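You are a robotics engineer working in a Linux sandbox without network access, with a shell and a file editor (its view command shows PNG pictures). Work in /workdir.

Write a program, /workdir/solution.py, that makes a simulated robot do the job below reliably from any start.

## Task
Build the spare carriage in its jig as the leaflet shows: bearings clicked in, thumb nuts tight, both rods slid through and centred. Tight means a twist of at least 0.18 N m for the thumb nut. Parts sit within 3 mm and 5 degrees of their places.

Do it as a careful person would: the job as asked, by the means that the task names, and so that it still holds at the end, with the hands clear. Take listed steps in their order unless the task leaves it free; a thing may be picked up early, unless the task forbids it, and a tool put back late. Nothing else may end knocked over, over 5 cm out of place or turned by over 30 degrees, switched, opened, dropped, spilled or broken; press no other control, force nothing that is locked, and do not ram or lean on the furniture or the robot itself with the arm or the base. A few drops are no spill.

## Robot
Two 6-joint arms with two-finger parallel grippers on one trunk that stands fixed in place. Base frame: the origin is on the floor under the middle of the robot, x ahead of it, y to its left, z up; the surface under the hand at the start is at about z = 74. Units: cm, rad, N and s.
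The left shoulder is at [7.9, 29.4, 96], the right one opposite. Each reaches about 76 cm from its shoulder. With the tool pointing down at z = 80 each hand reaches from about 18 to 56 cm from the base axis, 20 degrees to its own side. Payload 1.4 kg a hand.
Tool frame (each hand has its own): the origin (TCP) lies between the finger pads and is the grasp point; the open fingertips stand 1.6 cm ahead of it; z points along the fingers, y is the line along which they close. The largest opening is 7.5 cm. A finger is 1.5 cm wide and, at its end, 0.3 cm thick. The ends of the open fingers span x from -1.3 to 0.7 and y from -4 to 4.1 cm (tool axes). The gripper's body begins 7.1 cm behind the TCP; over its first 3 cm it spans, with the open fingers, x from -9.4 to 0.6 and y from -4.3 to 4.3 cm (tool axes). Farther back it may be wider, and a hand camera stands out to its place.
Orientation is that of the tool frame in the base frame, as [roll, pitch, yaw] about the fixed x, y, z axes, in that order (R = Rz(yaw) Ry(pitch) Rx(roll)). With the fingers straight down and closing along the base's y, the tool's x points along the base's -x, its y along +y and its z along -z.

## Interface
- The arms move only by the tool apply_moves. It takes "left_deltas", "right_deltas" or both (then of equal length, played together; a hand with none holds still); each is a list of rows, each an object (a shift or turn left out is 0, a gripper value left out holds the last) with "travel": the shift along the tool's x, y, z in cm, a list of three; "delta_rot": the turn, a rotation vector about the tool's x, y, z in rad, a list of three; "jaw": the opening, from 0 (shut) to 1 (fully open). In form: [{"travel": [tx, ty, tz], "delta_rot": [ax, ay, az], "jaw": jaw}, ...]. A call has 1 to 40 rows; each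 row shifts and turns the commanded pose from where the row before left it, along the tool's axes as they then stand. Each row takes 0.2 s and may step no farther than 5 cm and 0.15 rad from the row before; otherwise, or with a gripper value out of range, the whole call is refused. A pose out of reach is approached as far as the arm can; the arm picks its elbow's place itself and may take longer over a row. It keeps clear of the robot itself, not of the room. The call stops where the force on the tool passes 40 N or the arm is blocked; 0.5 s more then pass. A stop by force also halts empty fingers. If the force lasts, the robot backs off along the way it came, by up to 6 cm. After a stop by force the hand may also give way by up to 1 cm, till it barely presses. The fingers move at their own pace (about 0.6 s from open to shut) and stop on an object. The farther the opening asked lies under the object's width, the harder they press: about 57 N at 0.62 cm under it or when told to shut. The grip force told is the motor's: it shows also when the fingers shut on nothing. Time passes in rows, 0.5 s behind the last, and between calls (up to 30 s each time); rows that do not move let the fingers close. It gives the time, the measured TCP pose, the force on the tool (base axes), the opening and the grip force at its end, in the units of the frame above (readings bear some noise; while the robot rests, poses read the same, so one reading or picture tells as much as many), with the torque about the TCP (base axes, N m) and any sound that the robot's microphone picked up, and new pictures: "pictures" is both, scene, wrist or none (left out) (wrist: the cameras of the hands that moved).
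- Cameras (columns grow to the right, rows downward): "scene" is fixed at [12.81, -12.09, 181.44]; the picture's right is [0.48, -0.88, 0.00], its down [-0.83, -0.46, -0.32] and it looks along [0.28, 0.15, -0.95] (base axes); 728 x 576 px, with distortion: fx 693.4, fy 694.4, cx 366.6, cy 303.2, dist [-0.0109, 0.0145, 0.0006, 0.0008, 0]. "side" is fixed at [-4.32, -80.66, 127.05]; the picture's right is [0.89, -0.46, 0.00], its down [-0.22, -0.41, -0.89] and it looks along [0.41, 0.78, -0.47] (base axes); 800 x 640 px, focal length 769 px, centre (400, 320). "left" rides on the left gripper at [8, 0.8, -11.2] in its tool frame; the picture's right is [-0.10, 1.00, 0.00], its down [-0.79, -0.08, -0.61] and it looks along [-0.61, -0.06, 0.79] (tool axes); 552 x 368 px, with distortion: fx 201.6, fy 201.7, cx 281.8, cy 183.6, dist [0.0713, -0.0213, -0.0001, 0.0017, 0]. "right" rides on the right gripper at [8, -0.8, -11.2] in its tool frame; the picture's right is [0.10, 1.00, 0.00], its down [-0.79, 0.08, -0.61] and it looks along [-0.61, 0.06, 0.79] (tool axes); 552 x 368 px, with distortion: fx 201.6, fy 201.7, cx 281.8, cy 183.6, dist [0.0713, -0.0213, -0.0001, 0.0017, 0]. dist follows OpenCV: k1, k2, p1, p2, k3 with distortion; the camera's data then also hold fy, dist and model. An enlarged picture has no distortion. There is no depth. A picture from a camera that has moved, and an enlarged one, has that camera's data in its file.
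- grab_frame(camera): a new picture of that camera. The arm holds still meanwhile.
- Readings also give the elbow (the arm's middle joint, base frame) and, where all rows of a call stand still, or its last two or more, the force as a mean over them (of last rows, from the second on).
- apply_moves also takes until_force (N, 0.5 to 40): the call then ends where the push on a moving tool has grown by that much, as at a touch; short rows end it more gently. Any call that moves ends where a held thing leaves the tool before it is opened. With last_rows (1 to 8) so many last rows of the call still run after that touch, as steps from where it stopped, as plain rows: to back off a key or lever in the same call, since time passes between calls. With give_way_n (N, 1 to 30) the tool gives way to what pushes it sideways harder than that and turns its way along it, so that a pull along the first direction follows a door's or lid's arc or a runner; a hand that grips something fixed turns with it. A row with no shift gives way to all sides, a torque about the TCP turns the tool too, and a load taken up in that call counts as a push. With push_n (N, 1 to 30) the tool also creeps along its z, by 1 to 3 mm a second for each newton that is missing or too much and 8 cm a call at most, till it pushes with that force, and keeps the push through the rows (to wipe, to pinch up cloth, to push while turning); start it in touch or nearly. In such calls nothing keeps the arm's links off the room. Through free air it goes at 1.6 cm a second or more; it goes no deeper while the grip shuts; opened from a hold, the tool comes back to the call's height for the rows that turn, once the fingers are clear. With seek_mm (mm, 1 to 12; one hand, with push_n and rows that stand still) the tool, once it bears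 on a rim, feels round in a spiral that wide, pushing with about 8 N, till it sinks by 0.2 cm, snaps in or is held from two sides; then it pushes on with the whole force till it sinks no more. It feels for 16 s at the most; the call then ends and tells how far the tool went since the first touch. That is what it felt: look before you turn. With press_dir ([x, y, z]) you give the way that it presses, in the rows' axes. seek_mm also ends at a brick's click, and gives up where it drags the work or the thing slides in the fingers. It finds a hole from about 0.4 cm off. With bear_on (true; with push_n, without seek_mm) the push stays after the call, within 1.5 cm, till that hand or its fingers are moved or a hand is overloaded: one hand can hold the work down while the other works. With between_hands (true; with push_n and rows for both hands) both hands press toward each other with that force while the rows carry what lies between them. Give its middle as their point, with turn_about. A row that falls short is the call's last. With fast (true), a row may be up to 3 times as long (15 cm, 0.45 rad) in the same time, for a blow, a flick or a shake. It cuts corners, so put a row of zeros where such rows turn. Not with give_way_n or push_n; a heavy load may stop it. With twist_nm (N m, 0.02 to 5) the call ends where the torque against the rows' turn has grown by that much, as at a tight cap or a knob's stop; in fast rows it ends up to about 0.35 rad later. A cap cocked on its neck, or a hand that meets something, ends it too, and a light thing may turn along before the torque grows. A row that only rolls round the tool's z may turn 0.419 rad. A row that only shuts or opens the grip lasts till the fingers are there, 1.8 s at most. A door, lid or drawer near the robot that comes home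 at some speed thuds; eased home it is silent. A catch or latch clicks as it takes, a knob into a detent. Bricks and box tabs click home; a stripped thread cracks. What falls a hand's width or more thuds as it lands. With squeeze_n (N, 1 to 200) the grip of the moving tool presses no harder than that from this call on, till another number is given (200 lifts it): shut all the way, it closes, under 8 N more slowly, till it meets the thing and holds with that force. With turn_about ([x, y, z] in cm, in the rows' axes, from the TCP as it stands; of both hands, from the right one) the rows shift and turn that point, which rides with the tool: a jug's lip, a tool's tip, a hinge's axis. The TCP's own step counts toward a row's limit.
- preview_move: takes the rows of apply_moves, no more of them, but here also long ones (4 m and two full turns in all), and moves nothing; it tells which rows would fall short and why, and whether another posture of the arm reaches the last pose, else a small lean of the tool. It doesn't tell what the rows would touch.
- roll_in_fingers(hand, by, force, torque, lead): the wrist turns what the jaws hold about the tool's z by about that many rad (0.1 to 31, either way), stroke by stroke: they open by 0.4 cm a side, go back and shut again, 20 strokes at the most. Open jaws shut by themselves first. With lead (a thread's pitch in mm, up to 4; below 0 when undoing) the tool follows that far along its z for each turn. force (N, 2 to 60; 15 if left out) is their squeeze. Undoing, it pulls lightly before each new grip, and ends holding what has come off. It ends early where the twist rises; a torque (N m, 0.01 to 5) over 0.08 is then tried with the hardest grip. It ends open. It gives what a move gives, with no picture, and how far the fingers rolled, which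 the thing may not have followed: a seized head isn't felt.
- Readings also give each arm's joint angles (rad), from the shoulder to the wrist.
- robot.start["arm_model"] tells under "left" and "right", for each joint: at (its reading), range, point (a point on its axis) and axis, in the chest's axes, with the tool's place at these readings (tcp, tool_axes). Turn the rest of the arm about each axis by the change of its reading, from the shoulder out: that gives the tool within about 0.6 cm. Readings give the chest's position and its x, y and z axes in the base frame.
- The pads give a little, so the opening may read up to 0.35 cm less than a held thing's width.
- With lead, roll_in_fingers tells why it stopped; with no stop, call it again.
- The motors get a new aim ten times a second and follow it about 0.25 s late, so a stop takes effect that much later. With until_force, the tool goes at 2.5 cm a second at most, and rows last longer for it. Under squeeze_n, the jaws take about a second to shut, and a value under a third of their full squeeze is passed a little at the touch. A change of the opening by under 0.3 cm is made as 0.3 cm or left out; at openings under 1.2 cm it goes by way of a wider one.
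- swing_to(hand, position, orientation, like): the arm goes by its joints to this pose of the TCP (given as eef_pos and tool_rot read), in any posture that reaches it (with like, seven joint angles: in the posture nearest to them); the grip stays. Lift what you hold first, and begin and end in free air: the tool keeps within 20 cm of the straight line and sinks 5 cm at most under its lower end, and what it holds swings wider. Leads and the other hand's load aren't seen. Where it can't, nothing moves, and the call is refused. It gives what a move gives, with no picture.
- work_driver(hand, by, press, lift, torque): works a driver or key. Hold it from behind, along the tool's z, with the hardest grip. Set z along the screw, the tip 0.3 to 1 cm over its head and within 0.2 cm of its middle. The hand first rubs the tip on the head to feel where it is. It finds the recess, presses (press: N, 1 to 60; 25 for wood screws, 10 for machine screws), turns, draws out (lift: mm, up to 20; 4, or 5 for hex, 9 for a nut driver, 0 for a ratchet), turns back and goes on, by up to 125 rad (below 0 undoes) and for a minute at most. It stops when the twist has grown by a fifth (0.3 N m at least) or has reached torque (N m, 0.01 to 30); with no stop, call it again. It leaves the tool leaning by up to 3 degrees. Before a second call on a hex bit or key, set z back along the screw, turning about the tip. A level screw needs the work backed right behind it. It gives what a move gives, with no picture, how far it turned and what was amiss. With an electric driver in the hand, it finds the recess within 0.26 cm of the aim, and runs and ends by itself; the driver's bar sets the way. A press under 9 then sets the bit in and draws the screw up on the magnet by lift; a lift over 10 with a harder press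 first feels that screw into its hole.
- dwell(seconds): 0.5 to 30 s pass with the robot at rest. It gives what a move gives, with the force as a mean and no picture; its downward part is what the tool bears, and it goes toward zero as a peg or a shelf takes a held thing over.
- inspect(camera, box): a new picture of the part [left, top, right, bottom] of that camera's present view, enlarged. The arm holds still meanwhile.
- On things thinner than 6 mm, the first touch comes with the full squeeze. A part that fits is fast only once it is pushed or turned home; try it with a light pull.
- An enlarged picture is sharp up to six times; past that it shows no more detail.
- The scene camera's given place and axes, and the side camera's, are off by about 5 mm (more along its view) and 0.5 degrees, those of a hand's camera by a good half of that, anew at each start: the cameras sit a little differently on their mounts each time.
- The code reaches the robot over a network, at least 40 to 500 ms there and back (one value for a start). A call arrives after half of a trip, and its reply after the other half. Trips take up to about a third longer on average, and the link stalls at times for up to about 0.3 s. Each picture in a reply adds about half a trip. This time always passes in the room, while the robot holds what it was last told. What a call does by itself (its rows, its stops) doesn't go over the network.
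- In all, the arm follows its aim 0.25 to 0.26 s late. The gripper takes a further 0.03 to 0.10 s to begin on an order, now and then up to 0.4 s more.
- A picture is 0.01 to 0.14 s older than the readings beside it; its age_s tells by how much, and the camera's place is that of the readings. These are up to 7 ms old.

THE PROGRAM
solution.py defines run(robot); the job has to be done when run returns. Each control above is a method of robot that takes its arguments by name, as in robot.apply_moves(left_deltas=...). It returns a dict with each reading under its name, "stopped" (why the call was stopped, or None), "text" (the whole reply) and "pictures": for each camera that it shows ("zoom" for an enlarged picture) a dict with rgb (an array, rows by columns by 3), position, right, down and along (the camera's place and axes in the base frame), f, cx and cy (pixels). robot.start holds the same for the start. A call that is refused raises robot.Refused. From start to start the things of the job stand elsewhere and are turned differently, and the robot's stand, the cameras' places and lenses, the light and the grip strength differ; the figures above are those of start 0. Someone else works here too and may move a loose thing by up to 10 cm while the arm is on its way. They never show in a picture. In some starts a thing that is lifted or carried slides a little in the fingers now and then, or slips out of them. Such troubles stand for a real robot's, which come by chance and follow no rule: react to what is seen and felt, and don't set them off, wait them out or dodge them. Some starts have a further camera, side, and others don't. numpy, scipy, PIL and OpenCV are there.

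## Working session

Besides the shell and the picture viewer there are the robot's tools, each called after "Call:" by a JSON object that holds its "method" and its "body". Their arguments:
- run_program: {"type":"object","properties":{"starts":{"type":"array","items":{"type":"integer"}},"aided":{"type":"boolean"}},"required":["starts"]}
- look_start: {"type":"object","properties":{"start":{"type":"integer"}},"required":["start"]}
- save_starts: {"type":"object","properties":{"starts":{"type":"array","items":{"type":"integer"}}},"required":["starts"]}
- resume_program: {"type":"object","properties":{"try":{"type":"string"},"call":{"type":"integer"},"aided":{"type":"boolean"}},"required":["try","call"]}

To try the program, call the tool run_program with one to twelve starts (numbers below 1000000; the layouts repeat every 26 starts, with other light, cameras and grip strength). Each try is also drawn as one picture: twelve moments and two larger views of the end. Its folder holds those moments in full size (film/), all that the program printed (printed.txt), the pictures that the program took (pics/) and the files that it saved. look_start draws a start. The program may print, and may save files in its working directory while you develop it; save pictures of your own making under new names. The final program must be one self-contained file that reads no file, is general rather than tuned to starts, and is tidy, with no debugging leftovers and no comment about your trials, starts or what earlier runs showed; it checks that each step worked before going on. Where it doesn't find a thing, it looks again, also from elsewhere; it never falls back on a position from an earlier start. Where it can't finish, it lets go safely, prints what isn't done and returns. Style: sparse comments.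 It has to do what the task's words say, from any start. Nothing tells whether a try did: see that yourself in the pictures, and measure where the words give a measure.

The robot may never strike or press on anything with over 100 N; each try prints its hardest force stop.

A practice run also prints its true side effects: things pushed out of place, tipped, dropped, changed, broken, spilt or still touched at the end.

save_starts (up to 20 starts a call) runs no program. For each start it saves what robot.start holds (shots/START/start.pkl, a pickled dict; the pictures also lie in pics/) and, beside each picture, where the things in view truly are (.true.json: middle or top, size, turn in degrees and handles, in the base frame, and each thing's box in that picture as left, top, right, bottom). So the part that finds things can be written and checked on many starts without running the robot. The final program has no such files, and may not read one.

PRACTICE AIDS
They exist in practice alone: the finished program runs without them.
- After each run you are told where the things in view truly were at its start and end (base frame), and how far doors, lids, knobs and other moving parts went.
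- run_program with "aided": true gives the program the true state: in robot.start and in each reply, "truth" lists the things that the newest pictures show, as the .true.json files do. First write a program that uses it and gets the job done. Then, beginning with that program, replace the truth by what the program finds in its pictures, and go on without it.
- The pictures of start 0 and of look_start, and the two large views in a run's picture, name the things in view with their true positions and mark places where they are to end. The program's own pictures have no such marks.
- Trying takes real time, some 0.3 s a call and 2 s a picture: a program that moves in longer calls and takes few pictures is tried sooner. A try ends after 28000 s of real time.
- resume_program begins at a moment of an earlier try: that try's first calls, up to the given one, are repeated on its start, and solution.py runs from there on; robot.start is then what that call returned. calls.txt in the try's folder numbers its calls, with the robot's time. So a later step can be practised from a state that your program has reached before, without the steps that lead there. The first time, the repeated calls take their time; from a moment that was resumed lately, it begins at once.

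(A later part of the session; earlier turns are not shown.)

Call:
{"method": "run_program", "body": {"starts": [10400,10402,10403,10404,10405,10407,10408,10410,10412,10418,10419,10423]}}

```text
start 10400: the program ran to its end; ended at 2500 s after 1659 calls; force stops 0; side effects: none; picture: runs/031_start10400/film.png
truly, at the start (base frame, cm): belt idler middle [59.3, 20.2, 74.7], turned -139.0 degrees; belt idler middle [37.8, 21.5, 74.7], turned -111.0 degrees; belt idler middle [56.9, 30.8, 74.7], turned -175.0 degrees; belt idler middle [27.3, 9.9, 74.7], turned -167.0 degrees; spacer middle [62.5, 12.4, 75.0], turned 130.0 degrees; spacer middle [58.0, -12.4, 75.0], turned -106.0 degrees; guide rod middle [35.5, -33.2, 76.0], turned -74.0 degrees; guide rod middle [39.8, -32.0, 76.0], turned -74.0 degrees; cover plate middle [36.6, 0.0, 75.6], turned -102.0 degrees; linear bearing middle [41.6, 30.7, 74.7], turned 147.0 degrees; linear bearing middle [29.8, -4.2, 74.7], turned -97.0 degrees; linear bearing middle [35.4, -14.5, 74.7], turned 53.0 degrees; linear bearing middle [43.7, 1.2, 74.7], turned 151.0 degrees; thumb nut middle [30.2, 26.4, 74.6], turned 30.0 degrees; thumb nut middle [66.7, 19.2, 74.6], turned -27.0 degrees; parts board middle [50.2, 15.0, 74.7], turned -90.0 degrees
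truly, at the end (base frame, cm): belt idler middle [49.6, -11.7, 77.3], turned -163.0 degrees; belt idler middle [46.9, -8.3, 77.3], turned -124.0 degrees; belt idler middle [47.0, -11.7, 77.3], turned 155.0 degrees; belt idler middle [49.5, -8.2, 77.3], turned 62.0 degrees; spacer middle [48.2, -5.2, 77.3], turned 117.0 degrees; spacer middle [48.3, -14.8, 77.3], turned -106.0 degrees; guide rod middle [35.5, -33.2, 76.0], turned -74.0 degrees; guide rod middle [39.8, -32.0, 76.0], turned -74.0 degrees; cover plate middle [48.2, -10.0, 78.5], turned -90.0 degrees; linear bearing middle [44.1, -13.6, 77.4], turned 89.0 degrees; linear bearing middle [44.0, -6.4, 77.4], turned 90.0 degrees; linear bearing middle [52.5, -13.5, 77.4], turned 91.0 degrees; linear bearing middle [52.4, -6.3, 77.4], turned 90.0 degrees; thumb nut middle [48.3, -14.8, 80.0], turned -117.0 degrees; thumb nut middle [48.2, -5.2, 79.4], turned -80.0 degrees; rod rest middle [37.6, -32.6, 75.0], turned -74.0 degrees
STUCK the nut could not be put in at 2338 s
RuntimeError: too long at 2500 s

start 10402: the program ran to its end; ended at 1675 s after 930 calls; force stops 0; side effects: none; picture: runs/031_start10402/film.png
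truly, at the start (base frame, cm): belt idler middle [48.4, -0.5, 74.7], turned 151.0 degrees; belt idler middle [42.0, 11.4, 75.5], turned -88.0 degrees; belt idler middle [36.9, -10.3, 74.7], turned -161.0 degrees; belt idler middle [39.1, -1.4, 74.7], turned -166.0 degrees; spacer middle [73.5, 3.1, 75.0], turned 63.0 degrees; spacer middle [33.3, -10.3, 75.0], turned -7.0 degrees; guide rod middle [41.8, -39.0, 76.0], turned -94.0 degrees; guide rod middle [46.1, -39.3, 76.0], turned -94.0 degrees; cover plate middle [33.3, 6.5, 75.6], turned -92.0 degrees; linear bearing middle [33.6, -6.0, 74.7], turned -89.0 degrees; linear bearing middle [33.3, 15.8, 74.7], turned 68.0 degrees; linear bearing middle [60.1, 1.8, 74.7], turned -55.0 degrees; linear bearing middle [37.5, -22.4, 74.7], turned 73.0 degrees; thumb nut middle [61.0, 15.0, 74.6], turned 5.0 degrees; thumb nut middle [46.3, 12.6, 75.4], turned 126.0 degrees; carriage base middle [48.2, -15.0, 77.8], turned -90.0 degrees
truly, at the end (base frame, cm): belt idler middle [49.5, -13.3, 77.3], turned 143.0 degrees; belt idler middle [46.9, -16.7, 77.3], turned -110.0 degrees; belt idler middle [49.5, -16.7, 77.3], turned -137.0 degrees; belt idler middle [46.9, -13.3, 77.3], turned 169.0 degrees; spacer middle [48.2, -19.8, 77.3], turned 49.0 degrees; spacer middle [48.2, -10.2, 77.3], turned -91.0 degrees; guide rod middle [44.0, -15.1, 77.3], turned 90.0 degrees; guide rod middle [52.4, -15.0, 77.3], turned 90.0 degrees; cover plate middle [48.2, -14.9, 78.5], turned -90.0 degrees; linear bearing middle [44.0, -18.5, 77.4], turned -90.0 degrees; linear bearing middle [44.1, -11.3, 77.4], turned 89.0 degrees; linear bearing middle [52.5, -11.4, 77.4], turned -90.0 degrees; linear bearing middle [52.4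, -18.6, 77.4], turned 91.0 degrees; thumb nut middle [48.3, -10.2, 79.4], turned -15.0 degrees; thumb nut middle [48.2, -19.8, 79.4], turned -101.0 degrees; rod rest middle [43.9, -39.1, 75.0], turned -93.0 degrees
done at 1675 s

start 10403: the program ran to its end; ended at 1708 s after 962 calls; force stops 0; side effects: none; picture: runs/031_start10403/film.png
truly, at the start (base frame, cm): belt idler middle [36.1, 29.4, 74.7], turned 98.0 degrees; belt idler middle [44.3, 8.9, 74.7], turned 162.0 degrees; belt idler middle [36.4, 16.7, 74.7], turned -147.0 degrees; belt idler middle [36.4, -15.1, 74.7], turned 174.0 degrees; spacer middle [48.3, 35.6, 75.0], turned -178.0 degrees; spacer middle [61.8, 7.5, 75.0], turned 131.0 degrees; guide rod middle [45.8, -25.1, 76.0], turned -124.0 degrees; guide rod middle [49.4, -27.6, 76.0], turned -124.0 degrees; cover plate middle [36.5, 4.1, 75.6], turned -105.0 degrees; linear bearing middle [68.0, 19.7, 74.7], turned -95.0 degrees; linear bearing middle [66.3, 0.0, 74.7], turned 131.0 degrees; linear bearing middle [62.2, 38.0, 74.7], turned 16.0 degrees; linear bearing middle [55.7, 6.9, 74.7], turned 1.0 degrees; thumb nut middle [41.9, 26.0, 74.6], turned 134.0 degrees; thumb nut middle [55.1, 22.4, 75.4], turned -31.0 degrees; plate rest middle [36.5, 4.1, 74.7], turned -105.0 degrees
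truly, at the end (base frame, cm): belt idler middle [51.9, -6.6, 77.3], turned 72.0 degrees; belt idler middle [54.5, -3.2, 77.3], turned 132.0 degrees; belt idler middle [51.9, -3.2, 77.3], turned -142.0 degrees; belt idler middle [54.5, -6.6, 77.3], turned 171.0 degrees; spacer middle [53.2, -9.7, 77.3], turned 137.0 degrees; spacer middle [53.2, -0.1, 77.3], turned 117.0 degrees; guide rod middle [57.4, -5.1, 77.3], turned -90.0 degrees; guide rod middle [49.0, -5.0, 77.3], turned -90.0 degrees; cover plate middle [53.2, -4.9, 78.5], turned -90.0 degrees; linear bearing middle [49.0, -1.4, 77.4], turned -90.0 degrees; linear bearing middle [57.4, -8.6, 77.4], turned 90.0 degrees; linear bearing middle [49.0, -8.6, 77.4], turned 91.0 degrees; linear bearing middle [57.4, -1.4, 77.4], turned 90.0 degrees; thumb nut middle [53.2, -9.8, 79.4], turned 94.0 degrees; thumb nut middle [53.2, -0.2, 79.4], turned -65.0 degrees; rod rest middle [47.6, -26.3, 75.0], turned -124.0 degrees
done at 1708 s

start 10404: the program ran to its end; ended at 1510 s after 904 calls; force stops 0; side effects: none; picture: runs/031_start10404/film.png
truly, at the start (base frame, cm): belt idler middle [59.4, 30.8, 74.7], turned -122.0 degrees; belt idler middle [47.4, 11.7, 74.7], turned -128.0 degrees; belt idler middle [43.7, -13.5, 74.7], turned -160.0 degrees; belt idler middle [37.0, 7.6, 74.7], turned -101.0 degrees; spacer middle [71.3, 32.6, 75.0], turned -147.0 degrees; spacer middle [29.3, -6.6, 75.0], turned 95.0 degrees; guide rod middle [32.3, -25.5, 76.0], turned -72.0 degrees; guide rod middle [36.5, -24.1, 76.0], turned -72.0 degrees; cover plate middle [34.2, 17.0, 75.6], turned -90.0 degrees; linear bearing middle [47.9, 33.8, 75.5], turned 36.0 degrees; linear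 bearing middle [38.1, 20.6, 74.7], turned 109.0 degrees; linear bearing middle [27.3, 14.7, 74.7], turned -62.0 degrees; linear bearing middle [29.6, -0.9, 74.7], turned -64.0 degrees; thumb nut middle [45.6, 24.0, 75.4], turned 56.0 degrees; thumb nut middle [41.3, 11.7, 74.6], turned -9.0 degrees; plate rest middle [34.2, 17.0, 74.7], turned -90.0 degrees
truly, at the end (base frame, cm): belt idler middle [46.9, -1.7, 77.3], turned -136.0 degrees; belt idler middle [49.6, 1.7, 77.3], turned -147.0 degrees; belt idler middle [49.5, -1.7, 77.3], turned -134.0 degrees; belt idler middle [47.0, 1.7, 77.3], turned 153.0 degrees; spacer middle [48.1, -4.8, 77.3], turned 161.0 degrees; spacer middle [48.2, 4.8, 77.3], turned 157.0 degrees; guide rod middle [44.0, 0.1, 77.3], turned -91.0 degrees; guide rod middle [52.4, 0.0, 77.3], turned -91.0 degrees; cover plate middle [48.2, 0.0, 78.5], turned -90.0 degrees; linear bearing middle [44.0, -3.6, 77.4], turned 89.0 degrees; linear bearing middle [52.5, 3.5, 77.4], turned 88.0 degrees; linear bearing middle [44.1, 3.6, 77.4], turned -89.0 degrees; linear bearing middle [52.4, -3.7, 77.4], turned -90.0 degrees; thumb nut middle [48.2, -4.8, 79.4], turned -9.0 degrees; thumb nut middle [48.3, 4.8, 79.4], turned -108.0 degrees; rod rest middle [34.3, -24.8, 75.0], turned -72.0 degrees
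done at 1510 s

start 10405: the program ran to its end; ended at 1955 s after 1080 calls; force stops 2, the hardest at 40 N; side effects: none; picture: runs/031_start10405/film.png
truly, at the start (base frame, cm): belt idler middle [50.9, 5.8, 75.5], turned 129.0 degrees; belt idler middle [36.7, -17.5, 74.7], turned 39.0 degrees; belt idler middle [61.2, 2.1, 74.7], turned 95.0 degrees; belt idler middle [43.1, 18.6, 74.7], turned 83.0 degrees; spacer middle [65.7, 3.3, 75.0], turned 79.0 degrees; spacer middle [36.3, 19.9, 75.0], turned 61.0 degrees; guide rod middle [46.7, -31.7, 76.0], turned -69.0 degrees; guide rod middle [50.8, -30.1, 76.0], turned -69.0 degrees; cover plate middle [40.2, 6.3, 75.6], turned -95.0 degrees; linear bearing middle [45.8, 2.0, 74.7], turned 100.0 degrees; linear bearing middle [32.2, 16.7, 74.7], turned 44.0 degrees; linear bearing middle [63.0, -7.3, 74.7], turned 170.0 degrees; linear bearing middle [36.4, -4.6, 74.7], turned -132.0 degrees; thumb nut middle [62.8, -2.0, 74.6], turned 165.0 degrees; thumb nut middle [61.3, 20.4, 75.2], turned -22.0 degrees; plate rest middle [40.2, 6.3, 74.7], turned -95.0 degrees
truly, at the end (base frame, cm): belt idler middle [54.5, -11.7, 77.3], turned 149.0 degrees; belt idler middle [51.9, -8.3, 77.3], turned 33.0 degrees; belt idler middle [54.5, -8.2, 77.3], turned 100.0 degrees; belt idler middle [51.9, -11.6, 77.3], turned 45.0 degrees; spacer middle [53.2, -5.1, 77.3], turned 67.0 degrees; spacer middle [53.1, -14.7, 77.3], turned 7.0 degrees; guide rod middle [49.0, -10.0, 77.3], turned 90.0 degrees; guide rod middle [57.4, -10.2, 77.3], turned 90.0 degrees; cover plate middle [53.2, -9.9, 78.5], turned -90.0 degrees; linear bearing middle [57.4, -6.3, 77.4], turned 90.0 degrees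; linear bearing middle [49.0, -6.4, 77.4], turned 90.0 degrees; linear bearing middle [49.0, -13.6, 77.4], turned -90.0 degrees; linear bearing middle [57.4, -13.5, 77.4], turned -90.0 degrees; thumb nut middle [53.2, -5.2, 79.4], turned 91.0 degrees; thumb nut middle [53.2, -14.8, 79.4], turned -19.0 degrees; rod rest middle [48.9, -30.8, 75.0], turned -68.0 degrees
done at 1954 s

start 10407: the program ran to its end; ended at 1436 s after 878 calls; force stops 0; side effects: none; picture: runs/031_start10407/film.png
truly, at the start (base frame, cm): belt idler middle [32.7, 20.0, 74.7], turned 179.0 degrees; belt idler middle [42.2, 37.1, 74.7], turned 33.0 degrees; belt idler middle [61.4, 11.1, 74.7], turned -82.0 degrees; belt idler middle [48.6, 16.7, 75.5], turned -80.0 degrees; spacer middle [54.3, 39.5, 75.0], turned 143.0 degrees; spacer middle [42.8, 24.3, 75.0], turned -3.0 degrees; guide rod middle [44.8, -26.6, 76.0], turned -61.0 degrees; guide rod middle [48.6, -24.5, 76.0], turned -61.0 degrees; cover plate middle [40.9, 13.8, 75.6], turned -102.0 degrees; linear bearing middle [51.3, 11.5, 74.7], turned -7.0 degrees; linear bearing middle [39.1, 4.0, 74.7], turned -78.0 degrees; linear bearing middle [34.3, 24.9, 74.7], turned -133.0 degrees; linear bearing middle [42.8, -2.5, 74.7], turned 78.0 degrees; thumb nut middle [71.0, 32.9, 74.6], turned -23.0 degrees; thumb nut middle [56.2, 18.0, 75.5], turned 90.0 degrees; plate rest middle [40.9, 13.8, 74.7], turned -102.0 degrees
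truly, at the end (base frame, cm): belt idler middle [51.8, 1.8, 77.3], turned -174.0 degrees; belt idler middle [51.8, -1.7, 77.3], turned 7.0 degrees; belt idler middle [54.4, 1.7, 77.3], turned -61.0 degrees; belt idler middle [54.4, -1.7, 77.3], turned -101.0 degrees; spacer middle [53.1, -4.8, 77.3], turned 112.0 degrees; spacer middle [53.2, 4.9, 77.3], turned -8.0 degrees; guide rod middle [49.0, 0.0, 77.3], turned 90.0 degrees; guide rod middle [57.4, -0.1, 77.3], turned 90.0 degrees; cover plate middle [53.1, 0.1, 78.5], turned -90.0 degrees; linear bearing middle [57.4, 3.6, 77.4], turned 89.0 degrees; linear bearing middle [57.4, -3.6, 77.4], turned -89.0 degrees; linear bearing middle [49.0, -3.5, 77.4], turned -90.0 degrees; linear bearing middle [49.0, 3.7, 77.4], turned 90.0 degrees; thumb nut middle [53.2, -4.8, 79.4], turned -89.0 degrees; thumb nut middle [53.2, 4.8, 79.4], turned 54.0 degrees; rod rest middle [46.7, -25.6, 75.0], turned -61.0 degrees
done at 1436 s

start 10408: the program ran to its end; ended at 1504 s after 882 calls; force stops 0; side effects: none; picture: runs/031_start10408/film.png
truly, at the start (base frame, cm): belt idler middle [61.3, 10.1, 74.7], turned 30.0 degrees; belt idler middle [41.0, 11.4, 74.7], turned -145.0 degrees; belt idler middle [34.4, 32.3, 74.7], turned -130.0 degrees; belt idler middle [38.9, 30.9, 74.7], turned 35.0 degrees; spacer middle [50.7, 40.6, 75.0], turned 179.0 degrees; spacer middle [63.8, 31.4, 75.0], turned 71.0 degrees; guide rod middle [30.8, -11.4, 76.0], turned -103.0 degrees; guide rod middle [35.1, -12.4, 76.0], turned -103.0 degrees; cover plate middle [32.5, 15.9, 75.6], turned -88.0 degrees; linear bearing middle [31.2, 5.9, 74.7], turned 151.0 degrees; linear bearing middle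 [24.1, 13.2, 74.7], turned 85.0 degrees; linear bearing middle [62.9, 21.4, 74.7], turned 36.0 degrees; linear bearing middle [59.5, 40.8, 74.7], turned -116.0 degrees; thumb nut middle [36.1, 4.8, 74.6], turned -156.0 degrees; thumb nut middle [46.9, -13.2, 74.6], turned 136.0 degrees; rod rest middle [33.0, -11.9, 75.0], turned -103.0 degrees
truly, at the end (base frame, cm): belt idler middle [49.5, -1.7, 77.3], turned 10.0 degrees; belt idler middle [49.5, 1.7, 77.3], turned -146.0 degrees; belt idler middle [46.9, -1.7, 77.3], turned 85.0 degrees; belt idler middle [46.9, 1.7, 77.3], turned -103.0 degrees; spacer middle [48.3, -4.8, 77.3], turned 124.0 degrees; spacer middle [48.1, 4.8, 77.3], turned 39.0 degrees; guide rod middle [44.0, 0.0, 77.3], turned -89.0 degrees; guide rod middle [52.4, 0.1, 77.3], turned -89.0 degrees; cover plate middle [48.2, 0.0, 78.5], turned -89.0 degrees; linear bearing middle [52.4, 3.6, 77.4], turned 91.0 degrees; linear bearing middle [52.5, -3.6, 77.4], turned 91.0 degrees; linear bearing middle [44.1, -3.6, 77.4], turned 92.0 degrees; linear bearing middle [44.0, 3.6, 77.4], turned -89.0 degrees; thumb nut middle [48.2, 4.8, 79.4], turned -75.0 degrees; thumb nut middle [48.3, -4.8, 79.4], turned -142.0 degrees; plate rest middle [32.5, 15.9, 74.7], turned -88.0 degrees
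done at 1504 s

start 10410: the program ran to its end; ended at 1744 s after 1041 calls; force stops 0; side effects: none; picture: runs/031_start10410/film.png
truly, at the start (base frame, cm): belt idler middle [48.8, 21.0, 74.7], turned 176.0 degrees; belt idler middle [50.0, 37.1, 74.7], turned 92.0 degrees; belt idler middle [79.0, 31.5, 74.7], turned -163.0 degrees; belt idler middle [45.0, -5.6, 74.7], turned 63.0 degrees; spacer middle [42.0, 6.5, 75.0], turned -45.0 degrees; spacer middle [70.0, 13.9, 75.0], turned 104.0 degrees; guide rod middle [46.7, -22.7, 76.0], turned -83.0 degrees; guide rod middle [51.0, -22.2, 76.0], turned -83.0 degrees; cover plate middle [41.9, 22.9, 75.6], turned -96.0 degrees; linear bearing middle [49.4, 28.5, 74.7], turned 52.0 degrees; linear bearing middle [72.2, 27.2, 74.7], turned -49.0 degrees; linear bearing middle [56.2, 23.2, 75.8], turned -26.0 degrees; linear bearing middle [40.8, -3.8, 74.7], turned 150.0 degrees; thumb nut middle [46.0, 36.0, 74.6], turned 84.0 degrees; thumb nut middle [44.8, 11.0, 74.6], turned -129.0 degrees; plate rest middle [41.9, 22.9, 74.7], turned -96.0 degrees
truly, at the end (base frame, cm): belt idler middle [59.5, 6.7, 77.3], turned 150.0 degrees; belt idler middle [56.9, 6.7, 77.3], turned 64.0 degrees; belt idler middle [56.8, 3.3, 77.3], turned -151.0 degrees; belt idler middle [59.4, 3.3, 77.3], turned 127.0 degrees; spacer middle [58.1, 0.2, 77.3], turned -55.0 degrees; spacer middle [58.3, 9.8, 77.3], turned 94.0 degrees; guide rod middle [54.0, 5.0, 77.3], turned -91.0 degrees; guide rod middle [62.4, 5.0, 77.3], turned -91.0 degrees; cover plate middle [58.2, 5.0, 78.5], turned -90.0 degrees; linear bearing middle [54.0, 8.6, 77.4], turned 89.0 degrees; linear bearing middle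 [53.9, 1.4, 77.4], turned -91.0 degrees; linear bearing middle [62.4, 8.5, 77.4], turned -90.0 degrees; linear bearing middle [62.3, 1.3, 77.4], turned 89.0 degrees; thumb nut middle [58.1, 0.2, 79.4], turned -40.0 degrees; thumb nut middle [58.2, 9.8, 79.4], turned -130.0 degrees; plate rest middle [41.9, 22.9, 74.7], turned -96.0 degrees
done at 1744 s

start 10412: the program ran to its end; ended at 1844 s after 1077 calls; force stops 0; side effects: none; picture: runs/031_start10412/film.png
truly, at the start (base frame, cm): belt idler middle [31.5, 13.0, 74.7], turned 9.0 degrees; belt idler middle [53.8, 13.8, 75.5], turned 40.0 degrees; belt idler middle [66.4, -6.0, 74.7], turned -95.0 degrees; belt idler middle [72.0, 11.5, 74.7], turned 83.0 degrees; spacer middle [64.5, 20.0, 75.0], turned 120.0 degrees; spacer middle [48.8, 10.2, 75.8], turned -23.0 degrees; guide rod middle [46.2, -30.5, 76.0], turned -98.0 degrees; guide rod middle [50.5, -31.1, 76.0], turned -98.0 degrees; cover plate middle [38.0, 10.9, 75.6], turned -92.0 degrees; linear bearing middle [47.9, 5.5, 74.7], turned 88.0 degrees; linear bearing middle [67.4, 36.8, 74.7], turned 30.0 degrees; linear bearing middle [42.1, -6.2, 74.7], turned -126.0 degrees; linear bearing middle [38.5, 0.7, 74.7], turned 89.0 degrees; thumb nut middle [43.4, 24.1, 74.6], turned 39.0 degrees; thumb nut middle [35.7, -7.6, 74.6], turned 160.0 degrees; carriage base middle [53.2, -5.0, 77.8], turned -90.0 degrees
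truly, at the end (base frame, cm): belt idler middle [51.8, -6.7, 77.3], turned -35.0 degrees; belt idler middle [54.4, -6.7, 77.3], turned 11.0 degrees; belt idler middle [54.5, -3.3, 77.3], turned -131.0 degrees; belt idler middle [51.9, -3.3, 77.3], turned 67.0 degrees; spacer middle [53.1, -9.8, 77.3], turned 84.0 degrees; spacer middle [53.2, -0.2, 77.3], turned -99.0 degrees; guide rod middle [49.0, -5.0, 77.3], turned -90.0 degrees; guide rod middle [57.4, -5.1, 77.3], turned -90.0 degrees; cover plate middle [53.1, -4.9, 78.5], turned -89.0 degrees; linear bearing middle [57.4, -1.4, 77.4], turned 90.0 degrees; linear bearing middle [49.0, -8.6, 77.4], turned -90.0 degrees; linear bearing middle [57.4, -8.6, 77.4], turned -89.0 degrees; linear bearing middle [49.0, -1.4, 77.4], turned 90.0 degrees; thumb nut middle [53.2, -0.2, 79.4], turned 63.0 degrees; thumb nut middle [53.1, -9.8, 80.0], turned -12.0 degrees; rod rest middle [48.3, -30.8, 75.0], turned -98.0 degrees
STUCK no nut could be found at 1533 s
done at 1844 s

start 10418: the program ran to its end; ended at 1651 s after 986 calls; force stops 0; side effects: none; picture: runs/031_start10418/film.png
truly, at the start (base frame, cm): belt idler middle [64.5, 21.7, 74.8], turned 89.0 degrees; belt idler middle [67.6, 25.1, 74.7], turned 173.0 degrees; belt idler middle [57.8, 4.1, 74.7], turned 24.0 degrees; belt idler middle [37.3, -9.2, 74.7], turned -40.0 degrees; spacer middle [52.6, 1.3, 75.0], turned 95.0 degrees; spacer middle [32.3, -11.0, 75.0], turned -108.0 degrees; guide rod middle [46.9, -33.9, 76.0], turned -92.0 degrees; guide rod middle [51.3, -34.1, 76.0], turned -92.0 degrees; cover plate middle [42.1, 9.0, 75.6], turned -89.0 degrees; linear bearing middle [58.9, 18.9, 75.5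], turned -126.0 degrees; linear bearing middle [33.2, 17.3, 74.7], turned 147.0 degrees; linear bearing middle [44.9, 22.2, 74.7], turned 107.0 degrees; linear bearing middle [48.6, 1.6, 74.7], turned -100.0 degrees; thumb nut middle [38.7, -1.5, 74.6], turned -54.0 degrees; thumb nut middle [33.9, 21.9, 74.6], turned -127.0 degrees; carriage base middle [53.2, -10.0, 77.8], turned -90.0 degrees
truly, at the end (base frame, cm): belt idler middle [51.9, -11.6, 77.3], turned 157.0 degrees; belt idler middle [54.5, -8.2, 77.3], turned 46.0 degrees; belt idler middle [54.5, -11.7, 77.3], turned -34.0 degrees; spacer middle [53.2, -5.1, 77.3], turned 98.0 degrees; spacer middle [53.2, -14.7, 77.3], turned -129.0 degrees; guide rod middle [49.0, -10.0, 77.3], turned 90.0 degrees; guide rod middle [57.4, -9.9, 77.3], turned 90.0 degrees; cover plate middle [53.3, -10.0, 78.5], turned -90.0 degrees; linear bearing middle [57.4, -13.5, 77.4], turned -90.0 degrees; linear bearing middle [49.0, -6.4, 77.4], turned 90.0 degrees; linear bearing middle [49.0, -13.6, 77.4], turned 90.0 degrees; linear bearing middle [57.4, -6.3, 77.4], turned -90.0 degrees; thumb nut middle [53.2, -5.2, 79.4], turned -79.0 degrees; thumb nut middle [53.2, -14.8, 79.4], turned 175.0 degrees; rod rest middle [49.3, -34.0, 75.0], turned -92.0 degrees
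done at 1650 s

start 10419: the program ran to its end; ended at 1368 s after 819 calls; force stops 0; side effects: none; picture: runs/031_start10419/film.png
truly, at the start (base frame, cm): belt idler middle [69.4, 29.1, 74.7], turned -88.0 degrees; belt idler middle [55.2, 44.3, 74.7], turned 115.0 degrees; belt idler middle [27.2, 38.0, 74.7], turned 138.0 degrees; belt idler middle [37.1, 18.4, 74.7], turned 169.0 degrees; spacer middle [43.6, 31.7, 75.8], turned 167.0 degrees; spacer middle [37.4, 27.4, 75.0], turned 20.0 degrees; guide rod middle [36.7, -11.8, 76.0], turned -124.0 degrees; guide rod middle [40.3, -14.3, 76.0], turned -124.0 degrees; cover plate middle [29.7, 22.8, 75.6], turned -83.0 degrees; linear bearing middle [57.1, 26.5, 75.5], turned 155.0 degrees; linear bearing middle [58.1, 48.6, 74.7], turned 98.0 degrees; linear bearing middle [33.2, 0.3, 74.7], turned 12.0 degrees; linear bearing middle [33.3, 6.4, 74.7], turned 148.0 degrees; thumb nut middle [38.3, 41.2, 74.6], turned 133.0 degrees; thumb nut middle [51.9, 16.5, 74.6], turned 106.0 degrees; plate rest middle [29.7, 22.8, 74.7], turned -83.0 degrees
truly, at the end (base frame, cm): belt idler middle [49.5, 3.3, 77.3], turned -106.0 degrees; belt idler middle [46.9, 3.3, 77.3], turned 84.0 degrees; belt idler middle [46.9, 6.7, 77.3], turned -25.0 degrees; belt idler middle [49.5, 6.7, 77.3], turned 77.0 degrees; spacer middle [48.2, 0.2, 77.3], turned 13.0 degrees; spacer middle [48.2, 9.8, 77.3], turned 5.0 degrees; guide rod middle [44.0, 5.1, 77.3], turned -90.0 degrees; guide rod middle [52.4, 4.9, 77.3], turned -90.0 degrees; cover plate middle [48.2, 5.1, 78.5], turned -90.0 degrees; linear bearing middle [52.4, 8.6, 77.4], turned 89.0 degrees; linear bearing middle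 [44.0, 1.5, 77.4], turned 90.0 degrees; linear bearing middle [52.4, 1.4, 77.4], turned 90.0 degrees; linear bearing middle [44.0, 8.7, 77.4], turned -90.0 degrees; thumb nut middle [48.2, 0.2, 79.4], turned 68.0 degrees; thumb nut middle [48.2, 9.8, 79.4], turned 96.0 degrees; plate rest middle [29.7, 22.8, 74.7], turned -83.0 degrees
done at 1368 s

start 10423: the program ran to its end; ended at 1781 s after 953 calls; force stops 0; side effects: none; picture: runs/031_start10423/film.png
truly, at the start (base frame, cm): belt idler middle [66.6, 30.8, 74.7], turned -13.0 degrees; belt idler middle [54.8, 18.9, 75.5], turned 177.0 degrees; belt idler middle [36.3, 0.5, 74.7], turned -103.0 degrees; belt idler middle [54.7, 12.0, 74.7], turned -176.0 degrees; spacer middle [60.8, 26.6, 75.8], turned -153.0 degrees; spacer middle [63.4, 8.0, 75.0], turned 171.0 degrees; guide rod middle [42.2, -22.2, 76.0], turned -68.0 degrees; guide rod middle [46.2, -20.5, 76.0], turned -68.0 degrees; cover plate middle [38.9, 22.5, 75.6], turned -104.0 degrees; linear bearing middle [37.8, -7.9, 74.7], turned 164.0 degrees; linear bearing middle [44.8, 12.4, 74.7], turned 109.0 degrees; linear bearing middle [58.4, 34.7, 75.5], turned -84.0 degrees; linear bearing middle [50.9, 29.2, 75.5], turned -69.0 degrees; thumb nut middle [66.9, 18.4, 74.6], turned 157.0 degrees; thumb nut middle [41.7, 2.0, 74.6], turned -136.0 degrees; rod rest middle [44.2, -21.3, 75.0], turned -68.0 degrees
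truly, at the end (base frame, cm): belt idler middle [51.8, -1.7, 77.3], turned -12.0 degrees; belt idler middle [51.9, 1.7, 77.3], turned -115.0 degrees; belt idler middle [54.4, -1.7, 77.3], turned -125.0 degrees; belt idler middle [54.5, 1.7, 77.3], turned -180.0 degrees; spacer middle [53.1, -4.8, 77.3], turned 163.0 degrees; spacer middle [53.3, 4.8, 77.3], turned -168.0 degrees; guide rod middle [49.0, 0.0, 77.3], turned 89.0 degrees; guide rod middle [57.4, -0.2, 77.3], turned 89.0 degrees; cover plate middle [53.1, 0.0, 78.5], turned -90.0 degrees; linear bearing middle [48.9, -3.5, 77.4], turned 90.0 degrees; linear bearing middle [57.4, 3.6, 77.4], turned 89.0 degrees; linear bearing middle [49.0, 3.7, 77.4], turned -91.0 degrees; linear bearing middle [57.3, -3.6, 77.4], turned -91.0 degrees; thumb nut middle [53.1, -4.8, 79.4], turned 155.0 degrees; thumb nut middle [53.2, 4.8, 79.4], turned -132.0 degrees; plate rest middle [38.9, 22.5, 74.7], turned -104.0 degrees
done at 1781 s
```

```bash
cd /workdir && for s in 10400 10412 10418; do echo == $s; grep "NOT DONE\|SETBACK\|STUCK\|rake \|large " runs/031_start$s/log.txt | cut -c1-200; done; for d in runs/031_*; do echo $d $(grep -c SETBACK $d/log.txt); done; cat tools/lg.sh
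```

```text
== 10400
   201 c139 NOT DONE bearing
   718 c542 NOT DONE bearing
  1360 c940 SETBACK stopped in row 1 (right hand): the held thing left the tool; the commanded pose is now the measured one
  1421 c975 NOT DONE nut
  1956 c1320 SETBACK the nut slipped out
  1998 c1348 SETBACK the nut slipped out
  2338 c1560 STUCK the nut could not be put in
  2411 c1606 NOT DONE nut
== 10412
   486 c303 rake idler [69.59 10.55 74.7 ] left [ 0.72 -0.34 -0.6 ] [ 0.42  0.91 -0.  ] [ 1.72 -0.8   0.41] [-2.72  1.27 -0.  ] spare 2.19
  1279 c746 NOT DONE nut
  1533 c899 STUCK no nut could be found
== 10418
   358 c240 NOT DONE bearing
runs/031_start10400 3
runs/031_start10402 1
runs/031_start10403 0
runs/031_start10404 0
runs/031_start10405 1
runs/031_start10407 0
runs/031_start10408 0
runs/031_start10410 0
runs/031_start10412 0
runs/031_start10418 0
runs/031_start10419 0
runs/031_start10423 1
#!/bin/bash
# lg.sh RUN t0 t1 : the log without clutter
grep -v "travel\|  seen \|part \|text [a-z]* stops so far: [0-9]*$" runs/$1*/log.txt | awk -v a=${2:-0} -v b=${3:-99999} '$1>=a && $1<=b' | cut -c1-${4:-170}
```

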